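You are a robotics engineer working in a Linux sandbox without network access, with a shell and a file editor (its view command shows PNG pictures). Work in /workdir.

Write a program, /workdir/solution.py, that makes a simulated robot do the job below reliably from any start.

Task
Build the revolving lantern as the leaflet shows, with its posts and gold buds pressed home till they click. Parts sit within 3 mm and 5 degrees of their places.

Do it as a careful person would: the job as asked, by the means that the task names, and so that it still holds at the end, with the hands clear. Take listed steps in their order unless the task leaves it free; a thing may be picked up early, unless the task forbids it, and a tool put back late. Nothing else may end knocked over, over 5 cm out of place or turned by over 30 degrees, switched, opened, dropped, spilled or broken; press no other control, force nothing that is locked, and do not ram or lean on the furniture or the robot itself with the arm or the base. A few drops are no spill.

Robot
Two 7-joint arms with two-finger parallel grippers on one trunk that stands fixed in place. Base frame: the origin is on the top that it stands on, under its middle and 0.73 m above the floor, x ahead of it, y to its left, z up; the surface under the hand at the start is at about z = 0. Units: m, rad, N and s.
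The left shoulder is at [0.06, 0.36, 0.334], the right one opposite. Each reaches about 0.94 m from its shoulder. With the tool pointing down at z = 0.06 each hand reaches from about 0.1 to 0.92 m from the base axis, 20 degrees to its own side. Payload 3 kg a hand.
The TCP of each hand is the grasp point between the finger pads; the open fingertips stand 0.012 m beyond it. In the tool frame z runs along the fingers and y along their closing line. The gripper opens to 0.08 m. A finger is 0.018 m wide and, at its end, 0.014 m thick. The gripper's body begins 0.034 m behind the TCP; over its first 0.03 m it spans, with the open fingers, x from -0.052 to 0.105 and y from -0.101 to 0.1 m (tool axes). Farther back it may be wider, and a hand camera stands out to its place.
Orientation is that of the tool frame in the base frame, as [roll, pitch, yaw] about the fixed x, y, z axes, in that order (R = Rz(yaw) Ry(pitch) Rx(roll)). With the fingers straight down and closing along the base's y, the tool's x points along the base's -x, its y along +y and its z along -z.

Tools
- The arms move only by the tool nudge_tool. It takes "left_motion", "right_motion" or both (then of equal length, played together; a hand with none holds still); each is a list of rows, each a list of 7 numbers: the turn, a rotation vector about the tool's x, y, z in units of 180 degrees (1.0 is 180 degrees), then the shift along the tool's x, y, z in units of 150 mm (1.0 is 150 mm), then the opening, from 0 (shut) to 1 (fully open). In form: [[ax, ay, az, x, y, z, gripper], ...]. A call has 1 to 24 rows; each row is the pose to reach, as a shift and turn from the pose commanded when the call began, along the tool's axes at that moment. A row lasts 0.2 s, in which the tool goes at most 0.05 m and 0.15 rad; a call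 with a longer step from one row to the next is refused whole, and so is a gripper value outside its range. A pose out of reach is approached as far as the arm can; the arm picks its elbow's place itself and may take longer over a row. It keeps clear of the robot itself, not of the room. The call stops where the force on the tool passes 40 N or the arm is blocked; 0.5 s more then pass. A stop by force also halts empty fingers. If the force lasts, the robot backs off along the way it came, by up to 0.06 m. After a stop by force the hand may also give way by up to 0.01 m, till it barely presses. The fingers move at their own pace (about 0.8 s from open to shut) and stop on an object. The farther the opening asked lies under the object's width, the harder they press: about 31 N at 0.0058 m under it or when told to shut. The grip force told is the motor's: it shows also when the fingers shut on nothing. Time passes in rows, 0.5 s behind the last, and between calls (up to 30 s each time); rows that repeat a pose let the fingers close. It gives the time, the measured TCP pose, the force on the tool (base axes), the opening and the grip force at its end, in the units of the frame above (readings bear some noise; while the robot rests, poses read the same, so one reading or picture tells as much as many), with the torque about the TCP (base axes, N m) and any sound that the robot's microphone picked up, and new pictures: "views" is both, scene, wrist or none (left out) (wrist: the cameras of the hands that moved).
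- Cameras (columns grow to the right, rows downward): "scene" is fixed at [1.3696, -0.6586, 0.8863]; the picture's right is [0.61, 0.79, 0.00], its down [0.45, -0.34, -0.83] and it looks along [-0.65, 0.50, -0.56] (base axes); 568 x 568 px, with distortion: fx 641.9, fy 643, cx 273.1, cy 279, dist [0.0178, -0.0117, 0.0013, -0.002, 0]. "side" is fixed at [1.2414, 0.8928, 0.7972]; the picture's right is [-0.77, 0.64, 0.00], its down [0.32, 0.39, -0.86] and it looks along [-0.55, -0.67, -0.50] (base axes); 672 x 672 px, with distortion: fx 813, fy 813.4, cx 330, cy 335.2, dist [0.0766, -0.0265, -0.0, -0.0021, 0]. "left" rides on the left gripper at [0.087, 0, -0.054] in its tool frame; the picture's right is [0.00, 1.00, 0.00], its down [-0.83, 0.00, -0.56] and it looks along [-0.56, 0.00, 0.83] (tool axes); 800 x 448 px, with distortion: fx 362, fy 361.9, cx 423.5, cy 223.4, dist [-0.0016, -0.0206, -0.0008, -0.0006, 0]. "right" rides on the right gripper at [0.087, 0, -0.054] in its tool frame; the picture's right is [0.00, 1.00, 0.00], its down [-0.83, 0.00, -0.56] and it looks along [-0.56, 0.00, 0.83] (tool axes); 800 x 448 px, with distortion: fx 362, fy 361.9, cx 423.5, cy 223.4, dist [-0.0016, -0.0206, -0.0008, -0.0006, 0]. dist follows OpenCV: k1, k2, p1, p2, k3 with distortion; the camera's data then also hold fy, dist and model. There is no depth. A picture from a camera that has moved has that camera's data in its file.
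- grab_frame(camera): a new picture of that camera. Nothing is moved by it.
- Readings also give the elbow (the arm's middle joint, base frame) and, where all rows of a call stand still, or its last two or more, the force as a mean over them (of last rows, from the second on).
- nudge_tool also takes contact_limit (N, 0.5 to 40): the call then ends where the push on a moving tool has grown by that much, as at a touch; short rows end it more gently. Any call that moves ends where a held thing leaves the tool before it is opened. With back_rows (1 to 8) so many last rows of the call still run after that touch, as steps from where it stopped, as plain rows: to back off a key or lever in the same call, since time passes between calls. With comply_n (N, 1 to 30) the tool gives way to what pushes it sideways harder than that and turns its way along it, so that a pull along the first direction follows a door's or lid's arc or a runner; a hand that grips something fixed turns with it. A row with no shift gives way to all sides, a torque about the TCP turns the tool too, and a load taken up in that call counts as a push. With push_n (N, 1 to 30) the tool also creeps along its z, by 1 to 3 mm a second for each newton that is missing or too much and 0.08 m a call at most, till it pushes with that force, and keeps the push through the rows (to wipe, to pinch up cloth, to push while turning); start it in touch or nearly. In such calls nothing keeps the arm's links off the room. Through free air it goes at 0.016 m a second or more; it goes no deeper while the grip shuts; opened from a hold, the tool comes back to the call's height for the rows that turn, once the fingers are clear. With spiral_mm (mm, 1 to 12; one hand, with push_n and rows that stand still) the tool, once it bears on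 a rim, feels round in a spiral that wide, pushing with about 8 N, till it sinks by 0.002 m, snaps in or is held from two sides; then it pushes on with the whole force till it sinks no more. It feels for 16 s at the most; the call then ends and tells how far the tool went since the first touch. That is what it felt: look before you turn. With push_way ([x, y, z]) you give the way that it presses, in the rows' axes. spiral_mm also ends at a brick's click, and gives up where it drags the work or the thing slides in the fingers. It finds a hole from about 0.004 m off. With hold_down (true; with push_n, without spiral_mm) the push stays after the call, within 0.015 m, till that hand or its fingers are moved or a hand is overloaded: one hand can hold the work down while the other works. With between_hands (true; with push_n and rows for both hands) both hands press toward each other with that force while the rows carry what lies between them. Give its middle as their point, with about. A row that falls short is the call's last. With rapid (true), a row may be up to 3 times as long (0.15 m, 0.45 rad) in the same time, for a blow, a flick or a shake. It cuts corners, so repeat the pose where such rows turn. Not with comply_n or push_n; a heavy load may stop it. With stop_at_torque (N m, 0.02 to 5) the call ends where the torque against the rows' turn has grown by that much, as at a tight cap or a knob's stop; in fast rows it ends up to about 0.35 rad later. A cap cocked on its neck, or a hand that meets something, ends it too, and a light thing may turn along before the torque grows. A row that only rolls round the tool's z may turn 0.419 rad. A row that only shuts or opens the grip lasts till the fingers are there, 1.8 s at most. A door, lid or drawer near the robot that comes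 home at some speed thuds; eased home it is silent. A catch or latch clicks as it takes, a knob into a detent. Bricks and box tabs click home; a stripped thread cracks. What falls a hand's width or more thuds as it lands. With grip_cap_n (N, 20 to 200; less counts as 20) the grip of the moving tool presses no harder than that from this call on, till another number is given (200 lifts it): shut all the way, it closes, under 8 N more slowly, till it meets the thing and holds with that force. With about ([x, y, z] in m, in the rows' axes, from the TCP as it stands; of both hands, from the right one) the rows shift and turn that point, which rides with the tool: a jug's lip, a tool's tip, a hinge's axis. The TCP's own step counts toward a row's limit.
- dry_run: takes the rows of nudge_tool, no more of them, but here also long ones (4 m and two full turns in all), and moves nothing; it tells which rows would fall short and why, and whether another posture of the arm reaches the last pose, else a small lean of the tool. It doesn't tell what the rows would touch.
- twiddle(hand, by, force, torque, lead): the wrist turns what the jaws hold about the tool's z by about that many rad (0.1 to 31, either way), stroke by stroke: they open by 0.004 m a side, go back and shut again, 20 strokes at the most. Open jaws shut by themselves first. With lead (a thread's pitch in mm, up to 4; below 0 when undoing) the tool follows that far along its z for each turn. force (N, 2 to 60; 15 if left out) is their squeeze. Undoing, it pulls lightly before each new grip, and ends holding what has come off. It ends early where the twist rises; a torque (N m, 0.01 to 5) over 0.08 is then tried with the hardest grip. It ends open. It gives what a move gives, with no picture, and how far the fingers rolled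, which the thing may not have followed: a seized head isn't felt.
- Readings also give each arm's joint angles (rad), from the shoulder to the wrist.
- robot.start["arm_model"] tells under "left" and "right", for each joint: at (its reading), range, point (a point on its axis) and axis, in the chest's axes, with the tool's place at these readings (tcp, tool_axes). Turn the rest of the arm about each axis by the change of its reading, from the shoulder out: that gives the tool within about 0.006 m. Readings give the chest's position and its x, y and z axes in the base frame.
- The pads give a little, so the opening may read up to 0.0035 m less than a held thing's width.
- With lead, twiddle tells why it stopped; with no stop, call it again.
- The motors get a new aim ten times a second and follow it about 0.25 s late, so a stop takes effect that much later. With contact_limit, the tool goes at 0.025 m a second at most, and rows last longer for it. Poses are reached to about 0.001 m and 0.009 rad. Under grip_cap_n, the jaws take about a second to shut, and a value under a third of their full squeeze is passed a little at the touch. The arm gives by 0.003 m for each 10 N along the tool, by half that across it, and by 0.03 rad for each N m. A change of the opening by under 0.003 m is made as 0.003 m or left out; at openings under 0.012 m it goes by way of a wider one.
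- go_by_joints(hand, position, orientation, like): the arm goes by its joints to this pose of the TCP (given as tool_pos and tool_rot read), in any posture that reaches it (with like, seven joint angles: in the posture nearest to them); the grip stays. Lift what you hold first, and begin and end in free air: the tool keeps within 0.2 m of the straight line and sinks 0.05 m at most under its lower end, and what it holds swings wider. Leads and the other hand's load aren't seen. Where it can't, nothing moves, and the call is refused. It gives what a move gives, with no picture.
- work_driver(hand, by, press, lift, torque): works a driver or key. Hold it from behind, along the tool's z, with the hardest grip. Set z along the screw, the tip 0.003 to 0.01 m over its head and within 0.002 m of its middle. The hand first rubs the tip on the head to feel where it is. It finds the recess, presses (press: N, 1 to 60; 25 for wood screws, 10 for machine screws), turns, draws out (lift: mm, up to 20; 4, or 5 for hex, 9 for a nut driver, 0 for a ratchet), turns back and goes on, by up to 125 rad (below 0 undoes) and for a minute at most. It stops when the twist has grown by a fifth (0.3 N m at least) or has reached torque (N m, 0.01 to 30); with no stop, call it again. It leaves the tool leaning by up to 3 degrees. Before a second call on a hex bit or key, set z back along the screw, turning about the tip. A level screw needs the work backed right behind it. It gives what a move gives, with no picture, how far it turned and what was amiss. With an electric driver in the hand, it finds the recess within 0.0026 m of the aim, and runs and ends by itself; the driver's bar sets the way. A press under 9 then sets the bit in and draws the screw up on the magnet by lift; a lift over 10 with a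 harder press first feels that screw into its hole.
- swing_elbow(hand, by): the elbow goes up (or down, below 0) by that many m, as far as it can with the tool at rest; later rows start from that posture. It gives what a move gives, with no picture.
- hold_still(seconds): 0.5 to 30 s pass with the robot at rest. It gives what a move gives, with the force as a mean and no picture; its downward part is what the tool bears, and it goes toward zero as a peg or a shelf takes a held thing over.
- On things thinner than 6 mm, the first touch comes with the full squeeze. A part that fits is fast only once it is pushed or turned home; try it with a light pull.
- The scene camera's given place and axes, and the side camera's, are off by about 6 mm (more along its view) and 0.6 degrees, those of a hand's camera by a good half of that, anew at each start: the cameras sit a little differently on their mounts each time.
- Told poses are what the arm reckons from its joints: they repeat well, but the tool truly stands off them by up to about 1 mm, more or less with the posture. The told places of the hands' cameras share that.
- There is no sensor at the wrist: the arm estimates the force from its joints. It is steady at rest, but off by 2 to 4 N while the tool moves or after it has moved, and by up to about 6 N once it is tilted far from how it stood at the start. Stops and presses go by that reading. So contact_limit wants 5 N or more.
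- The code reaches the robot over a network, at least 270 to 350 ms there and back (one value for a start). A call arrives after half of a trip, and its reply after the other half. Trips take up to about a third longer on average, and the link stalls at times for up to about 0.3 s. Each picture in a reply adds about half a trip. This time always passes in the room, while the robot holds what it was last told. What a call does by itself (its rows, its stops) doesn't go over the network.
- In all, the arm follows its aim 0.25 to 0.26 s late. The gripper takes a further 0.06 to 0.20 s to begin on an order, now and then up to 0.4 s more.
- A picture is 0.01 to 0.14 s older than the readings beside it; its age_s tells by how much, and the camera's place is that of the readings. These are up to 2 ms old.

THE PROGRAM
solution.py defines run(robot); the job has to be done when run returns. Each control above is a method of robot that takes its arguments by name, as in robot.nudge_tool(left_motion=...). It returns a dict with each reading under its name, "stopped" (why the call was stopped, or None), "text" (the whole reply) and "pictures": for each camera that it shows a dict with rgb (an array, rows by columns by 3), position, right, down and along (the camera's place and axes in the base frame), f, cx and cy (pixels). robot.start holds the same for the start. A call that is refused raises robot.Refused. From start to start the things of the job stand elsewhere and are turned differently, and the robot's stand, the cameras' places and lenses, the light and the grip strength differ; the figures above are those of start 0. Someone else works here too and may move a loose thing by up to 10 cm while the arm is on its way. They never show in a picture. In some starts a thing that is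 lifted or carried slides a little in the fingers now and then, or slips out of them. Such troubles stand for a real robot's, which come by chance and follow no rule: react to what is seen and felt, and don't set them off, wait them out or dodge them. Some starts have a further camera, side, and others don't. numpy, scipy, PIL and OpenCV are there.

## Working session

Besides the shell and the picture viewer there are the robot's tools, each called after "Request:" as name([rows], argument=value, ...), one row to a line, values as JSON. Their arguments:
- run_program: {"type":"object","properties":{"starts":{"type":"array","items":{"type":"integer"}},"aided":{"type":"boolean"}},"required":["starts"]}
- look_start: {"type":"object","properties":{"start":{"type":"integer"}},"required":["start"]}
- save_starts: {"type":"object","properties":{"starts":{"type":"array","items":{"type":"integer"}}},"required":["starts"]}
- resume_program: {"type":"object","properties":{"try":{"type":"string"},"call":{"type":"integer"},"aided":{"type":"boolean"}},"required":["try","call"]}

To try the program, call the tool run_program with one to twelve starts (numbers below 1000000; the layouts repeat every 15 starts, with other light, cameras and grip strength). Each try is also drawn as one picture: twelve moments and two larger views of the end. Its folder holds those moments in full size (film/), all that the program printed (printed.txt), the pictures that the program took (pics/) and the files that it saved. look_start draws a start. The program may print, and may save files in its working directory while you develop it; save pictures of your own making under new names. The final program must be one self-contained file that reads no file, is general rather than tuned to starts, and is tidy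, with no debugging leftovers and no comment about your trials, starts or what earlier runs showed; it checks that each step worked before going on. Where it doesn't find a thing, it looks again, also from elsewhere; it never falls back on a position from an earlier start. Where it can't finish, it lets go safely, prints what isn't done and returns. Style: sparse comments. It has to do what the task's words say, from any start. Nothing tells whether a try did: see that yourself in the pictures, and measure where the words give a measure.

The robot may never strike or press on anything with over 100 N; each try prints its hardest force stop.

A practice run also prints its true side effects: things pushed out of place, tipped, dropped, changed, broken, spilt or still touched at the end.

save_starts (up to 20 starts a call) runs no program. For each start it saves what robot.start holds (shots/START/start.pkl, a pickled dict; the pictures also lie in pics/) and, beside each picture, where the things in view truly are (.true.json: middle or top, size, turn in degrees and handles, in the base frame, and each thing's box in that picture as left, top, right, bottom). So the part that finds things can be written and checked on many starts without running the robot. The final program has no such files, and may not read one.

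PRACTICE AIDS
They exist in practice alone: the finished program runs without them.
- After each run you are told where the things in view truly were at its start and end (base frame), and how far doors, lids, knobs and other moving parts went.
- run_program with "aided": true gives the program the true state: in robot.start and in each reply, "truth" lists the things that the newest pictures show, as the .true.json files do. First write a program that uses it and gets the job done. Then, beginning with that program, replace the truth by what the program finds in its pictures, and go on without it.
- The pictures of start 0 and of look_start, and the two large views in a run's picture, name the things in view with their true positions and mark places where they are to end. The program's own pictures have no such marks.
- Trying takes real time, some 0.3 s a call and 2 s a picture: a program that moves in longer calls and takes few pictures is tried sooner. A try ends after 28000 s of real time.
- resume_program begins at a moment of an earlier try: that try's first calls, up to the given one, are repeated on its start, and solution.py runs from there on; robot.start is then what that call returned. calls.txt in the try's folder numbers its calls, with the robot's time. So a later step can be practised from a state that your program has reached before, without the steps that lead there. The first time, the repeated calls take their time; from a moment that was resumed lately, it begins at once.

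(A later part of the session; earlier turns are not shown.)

```bash
cd /workdir; cat runs/024_start1100/log.txt | tail -120; ls runs/024_start1100
```

```text
  53  119.5  31.5       nudge_tool left lim 8 pos [661.8 194.9  15.8] F [0.4 1.2 1.2] open 0.0387  []
  56  124.3  31.6   track_load -> slip [-0.   0.2  0.6] [ 0.   0.  -0.1] open 29.4 ERR [ 1.4 -0.4 -0.2] tilt 90.2/91.0 foot [182.2 156.2  31.2]
  61  138.4  31.6       nudge_tool left lim 6 pos [586.  360.6  28. ] F [-0.6  1.9  0.5] open 0.0294 stopped in row 21 (left hand): the force on the tool changed by as much as was asked; the commanded pose now lies on the row's lin []
  63  141.7  46.0 shift bud left cost 13.6 pick([356.5  96.3  26.6] y177 l0) place([352.2 215.3  26.6] y-180 l0)
  68  163.8  46.1   track_part -> share 0.75 moved [ 1.5 -0.4 -0. ] 0.1deg ERR [ 0.5 -1.   0.1] tilt 90.0/90.0
  70  167.3  46.2   track_part -> share 0.75 moved [-0.1  0.1 -0.1] 0.1deg ERR [ 0.4 -0.9  0.1] tilt 90.0/90.0
  72  171.5  46.2       nudge_tool left lim 8 pos [358.3  96.   27. ] F [0.3 1.  1.4] open 0.0336  []
  75  176.4  46.3   track_load -> slip [0.  0.2 0.2] [-0.  0.  0.] open 20.5 ERR [ 0.1  0.  -0.4] tilt 89.9/90.0 foot [-103.    41.1   42.9]
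  80  189.4  46.4       nudge_tool left lim 6 pos [352.  215.4  26.3] F [0.2 1.4 1.2] open 0.0205 stopped in row 20 (left hand): the force on the tool changed by as much as was asked; the commanded pose now lies on the row's lin []
  82  193.9  64.1 shift bud right cost 12.3 pick([357.4 215.2  27. ] y-180 l0) place([358.  215.3  27. ] y180 l0)
  83  213.3  64.2 park left
  84  214.5  64.3   ! cross the left arm fell short
  84  214.5  64.3   ! park the left arm fell short
  84  214.5  64.3   ! shift the left arm fell short
  84  214.5  64.3 free_hands 
  84  214.5  83.4 shift bud left cost 14.7 pick([351.6 215.2  26.6] y-180 l0) place([352.2 215.3  26.6] y-180 l0)
  86  235.8  83.5   ! cross the left arm fell short
  86  235.8  83.5   ! shift the left arm fell short
  86  235.8  83.5 free_hands 
  86  235.8 101.4 shift bud left cost 12.5 pick([351.6 215.2  26.6] y0 l0) place([551.  413.5  26.6] y-90 l0)
  87  254.7 101.4   ! cross the left arm has no clear way
  88  255.9 101.5   ! cross the left arm fell short
  88  255.9 101.5   ! shift the left arm fell short
  88  255.9 101.5 free_hands 
  88  255.9 119.2 shift bud left cost 15.4 pick([351.6 215.2  26.6] y0 l0) place([551.  413.5  26.6] y-90 l0)
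  89  274.6 119.3   ! cross the left arm has no clear way
  90  275.9 119.4   ! cross the left arm fell short
  90  275.9 119.4   ! shift the left arm fell short
  90  275.9 119.4 free_hands 
  90  275.9 153.3 shift bud right cost 13.9 pick([360.4 215.2  30. ] y0 l0) place([410.3 -74.6  30. ] y90 l0)
  91  306.9 153.3 park left
  92  308.1 153.4   ! cross the left arm fell short
  92  308.1 153.4   ! park the left arm fell short
  92  308.1 153.4   ! shift the left arm fell short
  92  308.1 153.4 free_hands 
  92  308.1 186.6 shift bud right cost 15.5 pick([360.4 215.2  30. ] y0 l0) place([418.  227.9  30. ] y-45 l0)
  93  339.1 186.6 park left
  94  340.3 186.7   ! cross the left arm fell short
  94  340.3 186.7   ! park the left arm fell short
  94  340.3 186.7   ! shift the left arm fell short
  94  340.3 186.7 free_hands 
  94  340.3 187.4 insert post right cost 3.8 pick([ 549.6 -320.6  162.9] y92 l0) place([406.1 122.1 172.6] y-180 l0)
  97  346.4 187.5   track_part -> share 0.61 moved [-1.   0.3 -0.6] 1.2deg ERR [-1.4 -0.   1.3] tilt 0.6/0.0
  99  350.0 187.7   track_part -> share 0.71 moved [-0.3 -0.5  0.9] 1.7deg ERR [-1.7 -0.5  2.2] tilt 0.1/0.0
 101  354.3 187.7       nudge_tool right lim 8 pos [ 548.5 -319.9  162.8] F [ 0.1 -0.5  0.6] open 0.0362  []
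 104  359.2 187.8   track_load -> slip [-0.7  1.1  0. ] [0.2 0.2 0.1] open 16.0 ERR [-2.2 -0.7  2.4] tilt 0.4/0.0 foot [  72.5 -375.5   36.8]
 105  360.6 187.9   ! cross the left arm fell short
 105  360.6 187.9   ! insert the left arm fell short
 105  360.6 187.9 free_hands 
 107  362.9 188.0   track_load -> slip [-0.8  1.2  0.1] [0.2 0.2 0. ] open 16.0 ERR [-2.1 -0.5  2.4] tilt 0.3/0.0 foot [  72.6 -375.3   16.8]
 109  369.4 188.1       nudge_tool right lim 6 pos [ 550.3 -320.8  163. ] F [ 1.5  1.7 -1.4] open 0.016 stopped in row 21 (right hand): the force on the tool changed by as much as was asked; the commanded pose now lies on the row's li []
 111  372.7 188.9 insert post right cost 4.1 pick([ 549.1 -320.5  163.4] y-90 l0) place([406.1 122.1 172.6] y90 l0)
 114  381.0 189.1   track_part -> share 0.74 moved [ 1.1  0.5 -0.5] 0.7deg ERR [-0.5 -0.   1.9] tilt 0.3/0.0
 116  384.5 189.2   track_part -> share 0.77 moved [0.2 0.2 0.3] 0.5deg ERR [-0.3  0.2  2.2] tilt 0.3/0.0
 118  388.7 189.2       nudge_tool right lim 8 pos [ 551.1 -320.   163.3] F [ 2.3  1.6 -1.5] open 0.0358  []
 121  393.6 189.3   track_load -> slip [-0.1  1.2  0.1] [0.2 0.5 0. ] open 16.0 ERR [0.7 1.1 2.6] tilt 0.9/0.0 foot [  76.3 -372.3   37.1]
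 122  395.0 189.4   ! cross the left arm fell short
 122  395.0 189.4   ! insert the left arm fell short
 122  395.0 189.4 free_hands 
 124  397.3 189.5   track_load -> slip [-0.6  1.2  0.4] [ 0.2 -0.1  0.1] open 16.0 ERR [-0.5 -0.3  1.9] tilt 0.7/0.0 foot [  76.2 -374.6   16.3]
 126  403.7 189.6       nudge_tool right lim 6 pos [ 549.9 -319.1  163.3] F [ 2.   0.7 -0.7] open 0.016 stopped in row 21 (right hand): the force on the tool changed by as much as was asked; the commanded pose now lies on the row's li []
 128  406.8 190.3 insert post right cost 4.6 pick([ 549.5 -264.8  162.1] y89 l0) place([406.1 122.1 172.6] y0 l0)
 131  414.6 190.4   track_part -> share 0.63 moved [-0.5  0.  -0.4] 0.6deg ERR [-1.   0.2  0.7] tilt 0.6/0.0
 133  418.2 190.5   track_part -> share 0.70 moved [-0.5 -0.6  1.4] 0.6deg ERR [-1.5 -0.4  2.1] tilt 0.1/0.0
 135  421.9 190.5       nudge_tool right lim 8 pos [ 548.2 -265.2  162.5] F [ 0.8  1.4 -1.2] open 0.0358  []
 138  426.9 190.7   track_load -> slip [-0.5  1.1 -0.3] [0.1 0.2 0.1] open 16.0 ERR [-2.  -1.2  2.2] tilt 0.6/0.0 foot [  73.2 -320.3   36.6]
 139  428.3 190.8   ! cross the left arm fell short
 139  428.3 190.8   ! insert the left arm fell short
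 139  428.3 190.8 free_hands 
 141  430.6 190.9   track_load -> slip [-0.9  1.1 -0.2] [ 0.1 -0.7  0.1] open 16.0 ERR [-1.7  0.2  2.4] tilt 0.5/0.0 foot [  73.6 -317.5   16.8]
 143  436.8 190.9       nudge_tool right lim 6 pos [ 550.1 -266.   162.9] F [-0.5  0.7 -0.2] open 0.016 stopped in row 20 (right hand): the force on the tool changed by as much as was asked; the commanded pose now lies on the row's li []
 145  439.9 191.6 insert post right cost 5.4 pick([ 549.  -265.2  163.7] y-90 l0) place([406.1 122.1 172.6] y90 l0)
 148  447.9 191.7   track_part -> share 0.70 moved [ 1.7 -0.4 -0.6] 0.8deg ERR [-0.5  0.6  2.1] tilt 0.2/0.0
 150  451.4 191.8   track_part -> share 0.75 moved [0.1 0.1 0.4] 0.4deg ERR [-0.4  0.8  2.5] tilt 0.3/0.0
 152  455.6 191.8       nudge_tool right lim 8 pos [ 551.4 -265.3  163.7] F [ 2.3  0.9 -1.2] open 0.0358  []
 155  460.5 192.0   track_load -> slip [-0.3  1.1  0.2] [0.3 0.3 0. ] open 16.0 ERR [0.2 0.5 2.1] tilt 0.7/0.0 foot [  76.  -319.2   36.5]
 156  461.9 192.1   ! cross the left arm fell short
 156  461.9 192.1   ! insert the left arm fell short
 156  461.9 192.1 free_hands 
 158  464.2 192.2   track_load -> slip [-0.2  1.1  0.1] [ 0.2  0.6 -0. ] open 16.0 ERR [0.1 1.  1.8] tilt 0.9/0.0 foot [  75.9 -318.2   17.3]
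 160  470.5 192.2       nudge_tool right lim 6 pos [ 550.1 -264.6  163.5] F [ 2.5  1.8 -0.9] open 0.016 stopped in row 20 (right hand): the force on the tool changed by as much as was asked; the commanded pose now lies on the row's li []
 162  473.8 192.9 insert post right cost 5.6 pick([ 549.5 -210.1  162.7] y89 l0) place([406.1 122.1 172.6] y0 l0)
 165  481.7 193.0   track_part -> share 0.61 moved [-0.8 -0.4 -0.6] 0.7deg ERR [-1.3 -0.1  1.1] tilt 0.4/0.0
 167  485.3 193.2   track_part -> share 0.68 moved [-0.4 -0.4  1. ] 0.6deg ERR [-1.7 -0.5  2.1] tilt 0.2/0.0
 169  489.3 193.2       nudge_tool right lim 8 pos [ 548.4 -210.4  163.3] F [ 3.  -0.1 -1. ] open 0.0358  []
 172  494.2 193.3   track_load -> slip [-0.6  1.2 -0.2] [0.1 0.2 0.1] open 16.0 ERR [-1.9 -0.3  2.4] tilt 0.4/0.0 foot [  73.  -265.1   36.8]
 173  495.6 193.4   ! cross the left arm fell short
 173  495.6 193.4   ! insert the left arm fell short
 173  495.6 193.4 free_hands 
 175  498.0 193.5   track_load -> slip [-0.6  1.2 -0.2] [ 0.1 -0.2  0. ] open 16.0 ERR [-1.9  0.4  1.8] tilt 0.1/0.0 foot [  73.  -263.8   16.2]
 177  504.2 193.5       nudge_tool right lim 6 pos [ 549.2 -210.8  162.9] F [ 2.9 -0.8 -0.6] open 0.016 stopped in row 20 (right hand): the force on the tool changed by as much as was asked; the commanded pose now lies on the row's li []
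 179  507.3 194.4 insert post left cost 5.7 pick([ 551.2 -264.7  163.2] y-91 l0) place([406.1 122.1 172.6] y-90 l0)
 180  509.2 194.4 park right
 181  512.3 194.4   ! cross the left arm has no clear way
 181  512.3 194.5   ! cross the left arm has no clear way
 181  512.3 194.5   ! cross the left arm has no clear way
 181  512.3 194.5   ! cross the left arm has no clear way
 182  513.7 194.7   ! cross the left arm fell short
 182  513.7 194.7   ! insert the left arm fell short
 182  513.7 194.7 free_hands 
 182  513.7 195.7 insert post left cost 5.8 pick([ 548.  -210.2  162.9] y-90 l0) place([406.1 122.1 172.6] y-180 l0)
 183  515.8 195.7   ! cross the left arm has no clear way
 184  516.9 195.8   ! cross the left arm fell short
 184  516.9 195.8   ! insert the left arm fell short
 184  516.9 195.8 free_hands 
 184  516.9 196.7 insert post right cost 6.1 pick([ 551.2 -264.7  163.2] y89 l0) place([406.1 122.1 172.6] y-180 l0)
 187  523.2 196.9   track_part -> share 0.60 moved [-1.8 -1.3 -0.6] 0.4deg ERR [-1.7  0.   1.5] tilt 0.4/0.0
 189  526.8 197.0   track_part -> share 0.67 moved [-0.2 -0.2  0.6] 0.4deg ERR [-1.9 -0.2  2.1] tilt 0.2/0.0
 191  531.0 197.0       nudge_tool right lim 8 pos [ 549.1 -266.   162.9] F [ 1.5  2.5 -1.5] open 0.0358  []
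 194  535.9 197.2   track_load -> slip [-0.4  1.1 -0. ] [0.2 0.3 0.1] open 16.0 ERR [-1.5 -0.   2.4] tilt 0.6/0.0 foot [  74.6 -321.2   36.8]
 195  537.4 197.2   ! cross the left arm fell short
 195  537.4 197.2   ! insert the left arm fell short
 195  537.4 197.2 free_hands 
 197  539.6 197.4   track_load -> slip [-0.5  1.   0.1] [ 0.1 -0.3  0.1] open 16.0 ERR [-1.9  0.3  2.1] tilt 0.1/0.0 foot [  74.  -319.7   16.5]
 199  546.0 197.4       nudge_tool right lim 6 pos [ 550.2 -266.2  163.1] F [ 2.6  0.6 -1.1] open 0.016 stopped in row 21 (right hand): the force on the tool changed by as much as was asked; the commanded pose now lies on the row's li []
 201  549.5 197.4 free_hands 
 201  549.5 197.4 park left
 202  550.6 197.5   ! cross the left arm fell short
 202  550.6 197.5   ! park the left arm fell short
 202  550.6 197.5 park right
calls.txt
film
film.png
log.txt
look0003.pkl
look0005.pkl
look0007.pkl
look0010.pkl
look0012.pkl
look0014.pkl
look0017.pkl
look0019.pkl
look0021.pkl
look0023.pkl
look0025.pkl
look0027.pkl
look0029.pkl
look0032.pkl
look0034.pkl
look0036.pkl
look0038.pkl
look0040.pkl
look0042.pkl
look0044.pkl
look0049.pkl
look0051.pkl
look0056.pkl
look0068.pkl
look0070.pkl
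look0075.pkl
look0097.pkl
look0099.pkl
look0104.pkl
look0107.pkl
look0114.pkl
look0116.pkl
look0121.pkl
look0124.pkl
look0131.pkl
look0133.pkl
look0138.pkl
look0141.pkl
look0148.pkl
look0150.pkl
look0155.pkl
look0158.pkl
look0165.pkl
look0167.pkl
look0172.pkl
look0175.pkl
look0187.pkl
look0189.pkl
look0194.pkl
look0197.pkl
pics
printed.txt
solution.py
```

```bash
cd /workdir; wc -l dev/src/*.py; cat dev/src/h_arm.py
```

```text
  112 dev/src/a_core.py
  125 dev/src/b_kin.py
  129 dev/src/c_shapes.py
  230 dev/src/d_sight.py
  118 dev/src/e_search.py
  135 dev/src/f_kit.py
  298 dev/src/g_scene.py
  169 dev/src/h_arm.py
  457 dev/src/i_job.py
 1773 total


# ---------------------------------------------------------------- the arms

FLOOR = 0.11  # fast moves stay above any part that may have been moved


class Link:
    """The robot's controls, with the newest readings and whether a click was heard."""

    def __init__(self, robot):
        self.robot, self.readings, self.clicked = robot, robot.start, False

    def call(self, control, **arguments):
        try:
            self.readings = getattr(self.robot, control)(**arguments)
        except self.robot.Refused as refusal:
            raise NoWay(f'{control} was refused: {refusal}') from None
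        self.clicked |= bool(re.search('heard:.*(snap|click)', self.readings['text']))
        return self.readings


class Arm:
    """One arm, with the pose and opening that it was last told.

    load is the part that it holds, in the tool's frame; grasp and width are its pose and width as gripped."""

    def __init__(self, link, side):
        start = link.readings
        self.link, self.side, self.sign = link, side, 1 if side == 'left' else -1
        chest = pose(start['chest position'], np.array(start['chest axes']).T)
        self.model = Kinematics(start['arm_model'][side], chest)
        self.aim, self.opening = self.tool, 0.08
        self.load = self.grasp = self.width = None
        self.camera = Camera(start['pictures'][side], self.tool)
        self.told_mount = self.camera.mount

    def read(self, name):
        return self.link.readings[f'{self.side}_{name}']

    @property
    def tool(self):
        return pose(self.read('tool_pos'), Rotation.from_euler('xyz', self.read('tool_rot')).as_matrix())

    @property
    def joints(self):
        return np.array(self.read('joint angles'))

    @property
    def empty(self):
        return self.read('opening') < 0.0015

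    @property
    def held(self):
        return Part(self.load.kind, self.aim @ self.load.pose)

    @property
    def body(self):
        boxes = np.r_[HAND_BOXES, finger_boxes(self.read('opening'))]
        return Thing(Shape([brick(PLAIN, *b) for b in boxes], spacing=0.015, skin=0.02), self.tool)

    def row(self, turn=(0, 0, 0), shift=(0, 0, 0)):
        return np.r_[np.divide(turn, np.pi), np.divide(shift, 0.15), min(self.opening / 0.08, 1)].tolist()

    def view(self, picture, blockers):
        tool = pose(self.read('tool_pos'), Camera(picture, np.eye(4)).mount @ inv(self.told_mount))
        return View(self.camera, picture['rgb'], tool, self.read('opening'), blockers)

    def check_load(self):
        if self.load and self.read('opening') < max(self.width - 0.004, 0.0015):
            self.width = self.read('opening')
            raise Trouble(f'the {self.load.kind.name} has slipped' + ' out' * self.empty)

    def slide(self, target, step=0.012, limit=None, rest=0):
        """Moves in a straight line; with a limit, only till it touches. Tells whether it got there."""
        start, move = self.aim, inv(self.aim) @ target
        turn, shift = rotvec(move), at(move)
        count = int(np.clip(np.ceil(max(np.linalg.norm(shift) / step, np.linalg.norm(turn) / 0.1)), 1, 24 - rest))
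        shares = np.minimum(np.arange(1, count + rest + 1) / count, 1)
        options = {'contact_limit': limit} if limit else {}
        reply = self.link.call('nudge_tool', **{self.side + '_motion': [self.row(s * turn, s * shift) for s in shares]},
                               **options)
        self.aim = target
        if 'out of reach' in reply['text'] and np.linalg.norm(at(self.tool) - at(target)) > 0.004:
            self.aim = self.tool
            raise Trouble(f'the {self.side} arm fell short')
        if reply['stopped']:
            share = carry(inv(start), at(self.tool)) @ shift / max(shift @ shift, 1e-12)
            on_line = start @ pose(share * shift, rot(np.clip(share, 0, 1) * turn))
            self.aim = on_line if limit else self.tool
        self.check_load()
        if reply['stopped'] and not limit:
            raise Trouble(f'the {self.side} arm was stopped: {reply["stopped"]}')
        return not reply['stopped']

    def descend(self, target):
        """Comes to the target from above, so that friction leaves the joints as it will on the way further down."""
        if at(self.aim)[2] < at(target)[2] + 0.008:
            self.slide(shifted(target, Z * 0.01))
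        if not self.slide(target, step=0.004, limit=10) and at(self.tool)[2] > at(target)[2] + 0.002:
            self.slide(shifted(self.aim, Z * 0.03))
            raise Trouble(f'the {self.load.kind.name} touched too early')

    def grip(self, opening):
        self.opening = opening
        self.link.call('nudge_tool', **{self.side + '_motion': [self.row()]})

    def jump(self, target, q):
        reply = self.link.call('go_by_joints', hand=self.side, position=at(target).tolist(),
                               orientation=[float(angle) for angle in roll_pitch_yaw(target)], like=q.tolist())
        self.aim = self.tool if reply['stopped'] else target
        self.check_load()
        if reply['stopped']:
            raise Trouble(f'the {self.side} arm was stopped: {reply["stopped"]}')

    def straight(self, room, start, end, q):
        """Whether the straight move between two poses is clear, begun in the posture q."""
        move = inv(start) @ end
        tools = np.array([start @ pose(s * at(move), rot(s * rotvec(move))) for s in np.linspace(0.1, 1, 10)])
        least = min(room.passage(self, start), room.passage(self, end), 0.015) - 0.001
        if any(room.passage(self, tool) < least for tool in tools):
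            return False
        line, good = self.model.inverse(tools[4:], [q] * 6, relax=False)
        return good.all() and room.arm(self.model, line) > 0.004

    def routes(self, room, target, postures):
        """Yields clear ways to the target: a pose to rise to, and the poses and postures of a joint move from there."""
        for q in postures + [q for _, _, q in self.model.postures([target], self.joints)]:
            for level in np.arange(min(at(self.aim)[2], at(target)[2]), 0.55, 0.025):
                over = [shifted(T, Z * max(level - at(T)[2], 0)) for T in (self.aim, target)]
                if min(room.passage(self, T, FLOOR) for T in over) < 0.02:
                    continue
                start, first = self.model.gate(self.aim, self.joints, level) or (over[0], self.joints)
                end, last = self.model.gate(target, q, level) or (None, q)
                line = np.linspace(first, last, 25)
                tools = self.model.forward(line)[0]
                if (end is not None and room.arm(self.model, line) > 0.015 and room.arm(self.model, q) > 0.004
                        and all(room.passage(self, T, FLOOR) > 0.02 for T in tools)
                        and (gap(at(start), at(self.aim)) < 0.01 or self.straight(room, self.aim, start, self.joints))
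                        and (gap(at(end), at(target)) < 0.01 or self.straight(room, target, end, q))):
                    step = 24 // min(int(np.abs(last - first)[:6].max() / 1.1) + 1, 4)
                    yield start, [(tools[k], line[k]) for k in range(step, 24, step)] + [(end, last)]

    def cross(self, room, target, postures):
        """Gets near the target by the joints; where the robot refuses one way, by another."""
        for skip in (0, 2, 5):
            start, legs = next(itertools.islice(self.routes(room, target, postures), skip, None), (None, None))
            if not legs:
                break
            if not np.allclose(self.aim, start, atol=1e-3):
                self.slide(start, step=0.03)
            with suppress(NoWay):
                for tool, q in legs:
                    self.jump(tool, q)
                return
        raise NoWay(f'the {self.side} arm has no clear way')

    def travel(self, room, target, like=None):
        """Goes to a pose, if possible in the posture that follows from a given one."""
        near = np.linalg.norm(at(target) - at(self.aim)) < 0.15 and angle_between(self.aim, target) < 0.6
        postures = []
        if like is not None:
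            (own, wanted), good = self.model.inverse(np.array([target, target]), [self.joints, like], relax=False)
            if good[1]:
                postures, near = [wanted], near and np.abs(own - wanted).max() < 0.2
        if not (near and self.straight(room, self.aim, target, self.joints)):
            self.cross(room, target, postures)
        if not np.allclose(self.aim, target, atol=2e-4):
            self.slide(target)
```

```bash
cd /workdir; cat dev/src/b_kin.py dev/src/g_scene.py
```

```text
# ---------------------------------------------------------------- arm model

def box(x, y, z):
    """Centre and half sizes from three ranges in mm; a single number means plus and minus."""
    spans = np.array([(-r, r) if np.isscalar(r) else r for r in (x, y, z)]) / 1000
    return np.array([spans.mean(1), (spans[:, 1] - spans[:, 0]) / 2])


def box_corners(boxes, signs=np.array(list(itertools.product((-1, 1), repeat=3)))):
    return (boxes[:, None, 0] + boxes[:, None, 1] * signs).reshape(-1, 3)


def box_distance(boxes, points):
    if not len(points):
        return np.inf
    d = np.abs(points[:, None] - boxes[:, 0]) - boxes[:, 1]
    return (np.linalg.norm(np.maximum(d, 0), axis=2) + np.minimum(d.max(2), 0)).min()


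HAND_BOXES = np.array([
    box(21, 102, (-64, -34)), box(32, 102, (-126, -64)),
    box((-52, -20), 22, (-86, -36)), box((70, 106), 18, (-80, -36)), box((30, 85), 10, (-110, -65)),
    box(46, 46, (-165, -100)), box(42, 92, (-160, -110))])


@lru_cache
def finger_boxes(opening):
    w = opening * 500
    return np.array([box(half, sorted((s * w, s * (w + thick))), z) for s in (-1, 1)
                     for half, thick, z in ((9, 14, (0, 12)), (9, 18, (-12, 0)), (11, 26, (-34, -12)))])


class Kinematics:
    """Forward and inverse kinematics of one arm, for many postures at once."""
    LOW_MARGIN = np.array([0.16, 0.16, 0.16, 0.5, 0.16, 0.16, 0.16])
    HIGH_MARGIN = np.array([0.16, 0.16, 0.16, 0.06, 0.16, 0.16, 0.16])
    SPARED = np.array([1, 1, 1, 0.2, 1, 1, 1])

    def __init__(self, model, chest):
        self.ref = np.array(model['at'])
        self.low, self.high = np.array(model['range']).T
        self.points = carry(chest, model['point'])
        self.axes = unit(model['axis']) @ chest[:3, :3].T
        self.tool = chest @ pose(model['tcp'], Rotation.from_matrix(np.array(model['tool_axes']).T).as_matrix())
        self.cross = np.array([np.cross(np.eye(3), a) for a in self.axes])

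    def forward(self, q):
        """Tool poses, joint points and joint axes."""
        q = np.atleast_2d(q) - self.ref
        T = np.tile(np.eye(4), (len(q), 1, 1))
        points, axes = [], []
        for p, a, K, angle in zip(self.points, self.axes, self.cross, q.T[:, :, None, None]):
            points.append(T[:, :3, :3] @ p + T[:, :3, 3])
            axes.append(T[:, :3, :3] @ a)
            R = np.eye(3) + np.sin(angle) * K + (1 - np.cos(angle)) * (K @ K)
            T[:, :3, 3] = points[-1] - T[:, :3, :3] @ R @ p
            T[:, :3, :3] = T[:, :3, :3] @ R
        return T @ self.tool, np.stack(points, 1), np.stack(axes, 1)

    def strain(self, q):
        """Cost of a posture and its gradient: elbow up, wrist straight, away from the limits."""
        weight = np.array([0.0, 0.0, 0.5, 0.0, 0.05, 0.0, 0.02])
        off = q - (self.low + self.high) / 2
        over = np.sign(off) * np.maximum(np.abs(off) - (self.high - self.low) / 2 + 0.6, 0)
        return (weight * off ** 2 + 4 * over ** 2).sum(-1), 2 * weight * off + 8 * over

    def inverse(self, targets, seeds, relax=True, spare=0.0, rounds=40):
        """Postures for the targets, and whether each one got there well inside the limits."""
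        q = np.array(seeds, float)
        for k in range(rounds + 1):
            T, points, axes = self.forward(q)
            turn = Rotation.from_matrix(targets[:, :3, :3] @ T[:, :3, :3].transpose(0, 2, 1)).as_rotvec()
            error = np.c_[targets[:, :3, 3] - T[:, :3, 3], 0.3 * turn]
            if k == rounds or not relax and np.abs(error).max() < 1e-5:
                break
            J = np.concatenate([np.cross(axes, T[:, None, :3, 3] - points), 0.3 * axes], 2)
            solve = J @ np.linalg.inv(J.transpose(0, 2, 1) @ J + 2e-4 * np.eye(6))
            drift = -0.25 * self.strain(q)[1] * (relax and k < rounds - 6)
            step = drift + np.einsum('nij,nj->ni', solve, error - np.einsum('nij,ni->nj', J, drift))
            step /= np.maximum(np.abs(step).max(1, keepdims=True) / 0.4, 1)
            q = np.clip(q + step, self.low + 0.05, self.high - 0.05)
        inside = (np.minimum(q - self.low - self.LOW_MARGIN, self.high - self.HIGH_MARGIN - q) > spare * self.SPARED).all(1)
        return q, inside & (np.linalg.norm(error, axis=1) < 5e-4)

    def postures(self, targets, near, spare=0.0):
        """Elbow-up postures that reach the poses, as (cost, number of the pose, joints), the best first."""
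        wrists = [(0.0, -2.4), (0.0, -0.8), (0.0, 0.8), (1.4, -2.0), (-1.4, -2.0), (1.4, 0.4), (-1.4, 0.4)]
        number = np.repeat(np.arange(len(targets)), len(wrists))
        reach = np.array(targets)[number, :3, 3] - self.points[0]
        swing = np.arctan2(reach[:, 1], reach[:, 0]) * np.sign(self.axes[0, 2])
        seeds = np.tile([[0.0, 0.2, 0.0, 2.1, roll, 1.0, twist] for roll, twist in wrists], (len(targets), 1))
        seeds[:, 0] = swing
        q, good = self.inverse(np.array(targets)[number], seeds, spare=spare)
        good &= (np.abs(q[:, 2]) < 0.75 - 3 * spare) & (np.abs(q[:, 0] - swing) < 1.4 - spare)
        cost = self.strain(q)[0] + 0.02 * ((q - near) ** 2).sum(1) + 2 * (reach[:, :2] ** 2).sum(1)
        cost += 6 * np.maximum(q[:, 3] - 2.55, 0)
        found = []
        for k in np.flatnonzero(good)[np.argsort(cost[good])]:
            if all(n != number[k] or np.abs(q[k] - other).max() > 0.3 for _, n, other in found):
                found.append((cost[k], number[k], q[k]))
        return found

    def gate(self, tool, q, level):
        """A pose at a level, about over the tool's, to which the arm slides without folding up; and its posture."""
        outward = unit((at(tool) - self.points[0]) * (1, 1, 0))
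        for d in (0, 0.06, -0.06, 0.12, 0.18):
            way = Z * max(level - at(tool)[2], 0) + outward * d
            line = np.array([shifted(tool, s * way) for s in (0.2, 0.4, 0.7, 1)])
            postures, good = self.inverse(line, [q] * len(line), relax=False)
            if good[-1] and postures[-1, 3] < 2.85 and postures[:, 3].max() < max(q[3], 2.96):
                return line[-1], postures[-1]

    def balls(self, q):
        """Balls round the wrist, forearm and upper arm: centres (n, k, 3) and radii (k)."""
        T, points, axes = self.forward(q)
        shoulder, elbow, wrist, along = points[:, 0], points[:, 3], points[:, 5], T[:, :3, 2]
        bulge = -np.sign(self.points[0, 1]) * axes[:, 5]
        sway = np.clip(0.15 / (np.abs(np.atleast_2d(q)[:, 5:6]) + 0.01), 0, 0.8)  # a straight wrist rolls freely
        centres = [T[:, :3, 3] - d * along for d in (0.175, 0.215)] + [wrist - 0.025 * bulge]
        centres += [wrist + 0.085 * (np.cos(sway) * bulge + s * np.sin(sway) * np.cross(bulge, axes[:, 4])) for s in (-1, 1)]
        centres += [wrist + s * (elbow - wrist) + d * bulge for s, d in zip((0.2, 0.4, 0.6, 0.8, 1), (0.06, 0.04, 0.015, 0, 0))]
        centres += [shoulder + s * (points[:, 2] - shoulder) for s in (0.4, 0.6, 0.8, 1.0)]
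        return np.stack(centres, 1), np.array([52, 55, 64, 68, 68, 68, 72, 75, 75, 90, 105, 105, 105, 105]) / 1000


# ---------------------------------------------------------------- the scene

class Scene:
    """What is known of the table: the fixed things, the lantern so far and the loose parts."""

    def __init__(self):
        self.tray, self.table, self.fixed, self.lantern, self.loose = None, None, [], [], []

    @property
    def base(self):
        return self.lantern[0].pose

    def things(self, *but):
        return [t for t in self.fixed + self.lantern + self.loose if t not in but]

    def parts(self, kind):
        return [part for part in self.loose if part.kind is kind]

    def missing(self, kind):
        return len(kind.seats) - sum(thing.shape is kind.shape for thing in self.lantern + self.loose)

    def filled(self, kind, seat):
        return any(t.shape is kind.shape and gap(at(t.pose), at(self.base @ seat)) < 0.01 for t in self.lantern)

    def sits(self, part, seat):
        goal = Thing(part.shape, part.kind.matched(self.base @ seat, part.pose))
        return np.linalg.norm(part.middle - goal.middle) < 0.003 and angle_between(goal.pose, part.pose) < 5 * DEG

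    def build_in(self, part, seat):
        self.loose.remove(part)
        self.lantern.append(Thing(part.shape, part.kind.matched(self.base @ seat, part.pose)))

    def ground(self, points):
        """The height of what lies under points; before the first look round, of the tallest part."""
        if self.tray is None:
            return 0.2
        return TRAY_TOP * (np.abs(carry(inv(self.tray.pose), points)[..., :2]) < TRAY.boxes[0, 1, :2]).all(-1)

    def move_lantern(self, move):
        for thing in self.lantern:
            thing.pose = move @ thing.pose

    def bounds(self, margin=0.17):
        corners = carry(self.tray.pose, box_corners(TRAY.boxes))[:, :2]
        return corners.min(0) - (0.08, margin), corners.max(0) + (0.08, margin)

    def find_base(self, views):
        chart = Chart(views, [], (0.2, -0.5), (0.8, 0.5))
        return next(chart.peaks(BASE, [0], resting(BASE, 0.02, turns=range(0, 90, 6)), 1), [None])[0]

    def find_lantern(self, views, others):
        """Looks for the lantern all round the place where it stood."""
        results = []
        for step in (pose((x, y, 0)) for x, y in itertools.product(np.linspace(-0.09, 0.09, 7), repeat=2)):
            group = [thing.moved(step) for thing in self.lantern]
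            move, share = fit(group, views, others, (15, 15, 0.3, 0.02, 0.02, 8), step @ self.base, (24, 12, 5, 2.5))
            results.append((share, move @ step))
        share, move = max(results, key=lambda result: result[0])
        if share > 0.3:
            self.move_lantern(move)

    def find_furniture(self, views, base):
        """Adds the tray, the table's extent, the leaflet and any white counter beside the table."""
        base = upright(at(base), wrap(yaw_of(base), np.pi / 2))
        self.lantern = [Thing(BASE, base)]
        tray = Thing(TRAY, shifted(base, Z * (TRAY_TOP - BASE_TOP)))
        self.tray = tray.moved(fit([tray], views, self.lantern, (20, 20, 0.01, 0.01, 0.01, 4), reaches=(40, 20, 8, 4))[0])
        self.fixed = [self.tray]
        low, high = self.bounds(0.4)
        chart = Chart(views, self.lantern, low - (0.1, 0), high + (0.1, 0))

        total, count = chart.map(TABLE, 0)
        spans = [line[total.sum(k) > 0.3 * count.sum(k) + 1] for k, line in enumerate(chart.lines)]
        self.table = np.array([np.percentile(np.r_[span, tray.cloud[:, k]], (0, 100)) for k, span in enumerate(spans)]).T

        leaning = [upright(Z * 0.004, a * DEG) @ spin(-Y * 29.3 * DEG) for a in range(-24, 25, 3)]
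        for poses in chart.peaks(LEAFLET, [0], leaning, 1):
            guesses = [Thing(LEAFLET, poses[0] @ pose(Y * d)) for d in np.arange(-0.12, 0.13, 0.04)]
            fits = [(*fit([g], views, self.things(), (20, 30, 1, 0.5, 0.5, 5), g.pose, (24, 12, 6, 3)), g) for g in guesses]
            move, share, guess = max(fits, key=lambda f: f[1])
            if share > 0.3:
                self.fixed.append(guess.moved(move))

        total, count = chart.map(WHITE, 0.06)
        ys = chart.lines[1] - at(tray.pose)[1]
        white = ys[total.sum(1) > 0.5 * count.sum(1) + 1]
        for side in (-1, 1):
            beyond = side * white[side * white > TRAY.boxes[0, 1, 1]]
            if len(beyond):
                self.fixed.append(Thing(COUNTER, upright(at(tray.pose), np.pi * (side < 0)) @ pose(Y * beyond.min())))

    def find(self, kind, views, bounds, fallen):
        """More parts of a kind that the views show, the surest first; if fallen, in any stance and also on the lantern."""
        chart = Chart(views, self.things(self.tray), *bounds, self.table)
        places = chart.peaks(kind.shape, kind.marks, kind.stances + kind.fallen * fallen, self.missing(kind) + 5)
        places = [poses[:9 if fallen else kind.tries] for poses in places]
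        seats = [self.base @ seat for seat in kind.seats if fallen and not self.filled(kind, seat)]
        places += [[shifted(seat, Z * z) for z in np.arange(0, kind.lead, 0.02)] for seat in seats]
        spread = np.maximum(kind.spread, 7 * fallen)
        fits = [identify([Thing(kind.shape, p) for p in poses], views, self.things(), spread) for poses in places]
        for thing, share in sorted(fits, key=lambda result: -result[1]):
            highest = 0.02 if not fallen else 0.045 if gap(thing.middle, at(self.base)) > 0.12 else 0.21
            least = kind.least if thing.bottom < 0.02 else 0.43
            covered = first_hit(self.things(), thing.middle + Z, -Z[None])[0][0] < 1.0005
            at_seat = any(gap(thing.middle, at(seat)) < 0.01 for seat in seats)
            if share > least and -0.008 < thing.bottom < highest and (at_seat or not covered):
                part = Part(kind, self.settled(kind, thing.pose))
                yield Part(kind, right_way_round(part, views)) if kind is POSTS and not part.stands else part

    def gather(self, kinds, views, bounds, fallen=True):
        """Adds the missing parts that the views show; the first ones found stand in racks."""
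        for kind in filter(self.missing, kinds):
            for part in self.find(kind, views, bounds, fallen):
                twins = [t for t in self.things() if t.shape is kind.shape]
                if self.missing(kind) and all(np.linalg.norm(part.middle - t.middle) > 0.018 for t in twins):
                    self.loose.append(part)
                    if kind.rack and sum(t.shape is kind.rack for t in self.fixed) < 4:
                        self.fixed.append(Thing(kind.rack, upright(at(part.pose), yaw_of(part.pose))))

    def settled(self, kind, place):
        """A measured pose, put level and down on what it nearly rests on."""
        if kind.rack:
            return place
        middle, axis = carry(place, kind.shape.middle), place[:3, 2]
        tilt = min(map(tilt_of, kind.stances), key=lambda t: abs(t - tilt_of(place)))
        if abs(tilt - tilt_of(place)) < 5 * DEG:
            axis = unit(axis * (1, 1, 0)) * np.sin(tilt) + Z * np.cos(tilt)
        thing = Thing(kind.shape, pointing(middle, axis))
        if kind.turns:
            thing.pose = thing.pose @ spin(Z * twist_between(thing.pose, place))
        thing.pose = shifted(thing.pose, middle - thing.middle)
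        cloud = thing.cloud
        drops = [(cloud[:, 2] - level).min() for level in (self.ground(cloud), BASE_TOP, FRAME_TOP)]
        drop = min(drops, key=abs)
        return shifted(thing.pose, -Z * drop * (abs(drop) < 0.0045))

    def stations(self, things):
        """Places on the lantern's flat top where a hand lying level can stand a part."""
        framed = any(t.shape is FRAME and t not in self.loose for t in things)
        spot = pose((0.066, 0, 0.15) if framed else (0.06, 0, 0))
        return [self.base @ turn @ spot for turn in POSTS.spins]

    def free_places(self, part, stances):
        """Roomy places on the tray and the table for a part in these stances, the best first."""
        grid = carry(self.tray.pose, list(itertools.product(np.arange(-0.125, 0.2, 0.02), np.arange(-0.52, 0.53, 0.02), [0])))
        grid[:, 2] = self.ground(grid)
        others = cKDTree(np.concatenate([t.cloud[:, :2] for t in self.things(part, self.tray)]))
        merits = []
        for stance in stances:
            points = grid[:, None] + carry(stance, part.shape.cloud[::len(part.shape.cloud) // 40])
            room = others.query(points[..., :2], distance_upper_bound=0.06)[0].min(1, initial=0.06)
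            room *= ((points[..., :2] > self.table[0] + 0.06) & (points[..., :2] < self.table[1] - 0.06)).all((1, 2))
            for edge in np.c_[CORNERS * 0.012, np.zeros(4)]:
                room *= (self.ground(points + edge) == grid[:, 2:]).all(1)
            crowding = np.maximum(0.2 - np.linalg.norm(grid - at(self.base), axis=1), 0)
            merit = room - 0.03 * (np.linalg.norm(grid - part.middle, axis=1) + (grid[:, 2] == 0)) - 0.3 * crowding
            chosen = []
            for k in np.argsort(-merit):
                if room[k] > 0.018 and all(gap(grid[k], other) > 0.05 for other in chosen):
                    chosen.append(grid[k])
                    merits.append((merit[k], shifted(stance, grid[k])))
        return [place for _, place in sorted(merits, key=lambda m: -m[0])]


class Room:
    """The free space among things. Distances are reckoned up to REACH."""
    REACH = 0.03

    def __init__(self, scene, things):
        points = np.concatenate([t.cloud for t in things])
        self.scene, self.points = scene, points[np.argsort(points[:, 1])]

    def near(self, low, high):
        low, high = low - self.REACH, high + self.REACH
        points = self.points[slice(*np.searchsorted(self.points[:, 1], (low[1], high[1])))]
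        points = points[(points[:, 2] > low[2]) & (points[:, 2] < high[2])]
        return points[(points[:, 0] > low[0]) & (points[:, 0] < high[0])]

    def boxes(self, boxes, place, floor=0):
        """How far boxes are from the things, and how far over the ground or a higher floor."""
        corners = carry(place, box_corners(boxes))
        over = (corners[:, 2] - np.maximum(self.scene.ground(corners), floor)).min()
        if over < 0:
            return 0, over
        points = carry(inv(place), self.near(corners.min(0), corners.max(0)))
        return min(box_distance(boxes, points), self.REACH), over

    def hand(self, tool, opening, floor=0):
        room = np.array(self.boxes(finger_boxes(opening), tool, floor))
        return room if room.min() < 0 else np.minimum(room, np.array(self.boxes(HAND_BOXES, tool, floor)) - 0.003)

    def arm(self, model, q):
        centres, radii = model.balls(q)
        points = self.near(centres.min((0, 1)) - radii.max(), centres.max((0, 1)) + radii.max())[::3]
        apart = cKDTree(points).query(centres, distance_upper_bound=0.15)[0]
        other_shoulder = model.points[0, :2] * (1, -1)
        apart = np.minimum(apart, np.linalg.norm(centres[..., :2] - other_shoulder, axis=2) - 0.15)
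        return (np.minimum(apart, centres[..., 2] - self.scene.ground(centres)) - radii).min()

    def passage(self, arm, tool, floor=0):
        """The room round a hand and its load."""
        room = self.hand(tool, arm.read('opening'), floor).min()
        return min(room, *self.boxes(arm.load.shape.boxes, tool @ arm.load.pose, floor)) if arm.load else room


# ---------------------------------------------------------------- planning

HOVER = pose(-0.06 * Z)


@dataclass
class Plan:
    cost: float
    arm: object
    part: Part
    grip: Grip
    pick: np.ndarray
    pick_joints: np.ndarray
    place: np.ndarray
    place_joints: np.ndarray


def cheapest(plans):
    return min(filter(None, plans), key=lambda plan: plan.cost, default=None)


class Planner:
    """Ways to take a part in one of some grips and put it at one of some goals."""

    def __init__(self, room, arms, kind, grips, goals, failed):
        self.room, self.arms, self.spins, self.grips = room, arms, np.array(kind.spins), grips
        self.failed = [(plan.arm, tool) for plan in failed for tool in (plan.pick, plan.place)]
        self.aim_at(goals)

    def aim_at(self, goals):
        self.goals, self.placings = goals, {}

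    def choices(self, grip, place, most_lean=110, margin=0.0015):
        """Clear tool poses that have a part in this grip at the place, each with its cost."""
        tools = place @ self.spins[:1 if grip.rough else None] @ grip.pose
        leans, slants, found = np.arccos(np.clip(-tools[:, 2, 2], -1, 1)), np.abs(tools[:, 2, 1]), []
        for k in np.flatnonzero((leans < most_lean * DEG) & (slants < 0.4)):
            apart, over = self.room.hand(tools[k], grip.opening)
            if leans[k] > 5 * DEG and apart > margin:
                apart = min(apart, self.room.hand(tools[k] @ HOVER, grip.opening)[0])
            if apart > margin and over > 0.001:
                found.append((0.008 / apart + leans[k] + 2 * slants[k], tools[k]))
        return found

    def failures(self, arm, tool):
        return sum(a is arm and gap(at(tool), at(T)) < 0.02 and angle_between(tool, T) < 0.7 for a, T in self.failed)

    def reach(self, arm, choices):
        """The cost, pose and posture of the choice that suits an arm best."""
        choices = [(cost + 0.5 * gap(carry(tool, -0.2 * Z), arm.model.points[0]) + self.failures(arm, tool), tool)
                   for cost, tool in choices if arm.sign * at(tool)[1] > -0.3]
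        choices = sorted((c for c in choices if self.failures(arm, c[1]) < 2), key=lambda choice: choice[0])[:30]
        options = arm.model.postures([tool for _, tool in choices], arm.joints, 0.1) if choices else []
        for cost, n, q in sorted(((cost + choices[n][0], n, q) for cost, n, q in options), key=lambda o: o[0]):
            tool = choices[n][1]
            if self.room.arm(arm.model, q) > 0.012:
                over = np.array([tool @ HOVER, shifted(tool, Z * 0.06)])
                postures, good = arm.model.inverse(over, [q, q], relax=False)
                if (good.all() and self.room.arm(arm.model, postures) > 0.008
                        and all(arm.model.gate(T, p, 0.33) for T, p in zip(over, postures))):
                    return cost, tool, q
        return np.inf, None, None

    def placing(self, grip):
        if grip not in self.placings:
            choices = [choice for goal in self.goals for choice in self.choices(grip, goal)]
            self.placings[grip] = [self.reach(arm, choices) for arm in self.arms]
        return self.placings[grip]

    def picks(self, part, margin=0.0015):
        """The grips that leave a margin round the hand, each with its choices, the best first."""
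        picks = [(grip, self.choices(grip, part.pose, 50, margin)) for grip in self.grips]
        return sorted((pick for pick in picks if pick[1]), key=lambda pick: pick[0].cost + min(c for c, _ in pick[1]))

    def usable(self, part, count):
        """The best few of the grips in which an arm can take this part."""
        grips = (grip for grip, choices in self.picks(part)[:100]
                 if any(self.reach(arm, choices)[0] < np.inf for arm in self.arms))
        return list(itertools.islice(grips, count))

    def plan(self, part, margin=0.0015):
        """The best way for this part, or None."""
        plans = []
        for tried, (grip, choices) in enumerate(self.picks(part, margin)[:12] if self.goals else ()):
            if plans and tried > 2:
                break
            for arm, (second, *place) in zip(self.arms, self.placing(grip)):
                first, *pick = self.reach(arm, choices if second < np.inf else [])
                if first < np.inf:
                    plans.append(Plan(grip.cost + first + second, arm, part, grip, *pick, *place))
        return cheapest(plans)
```

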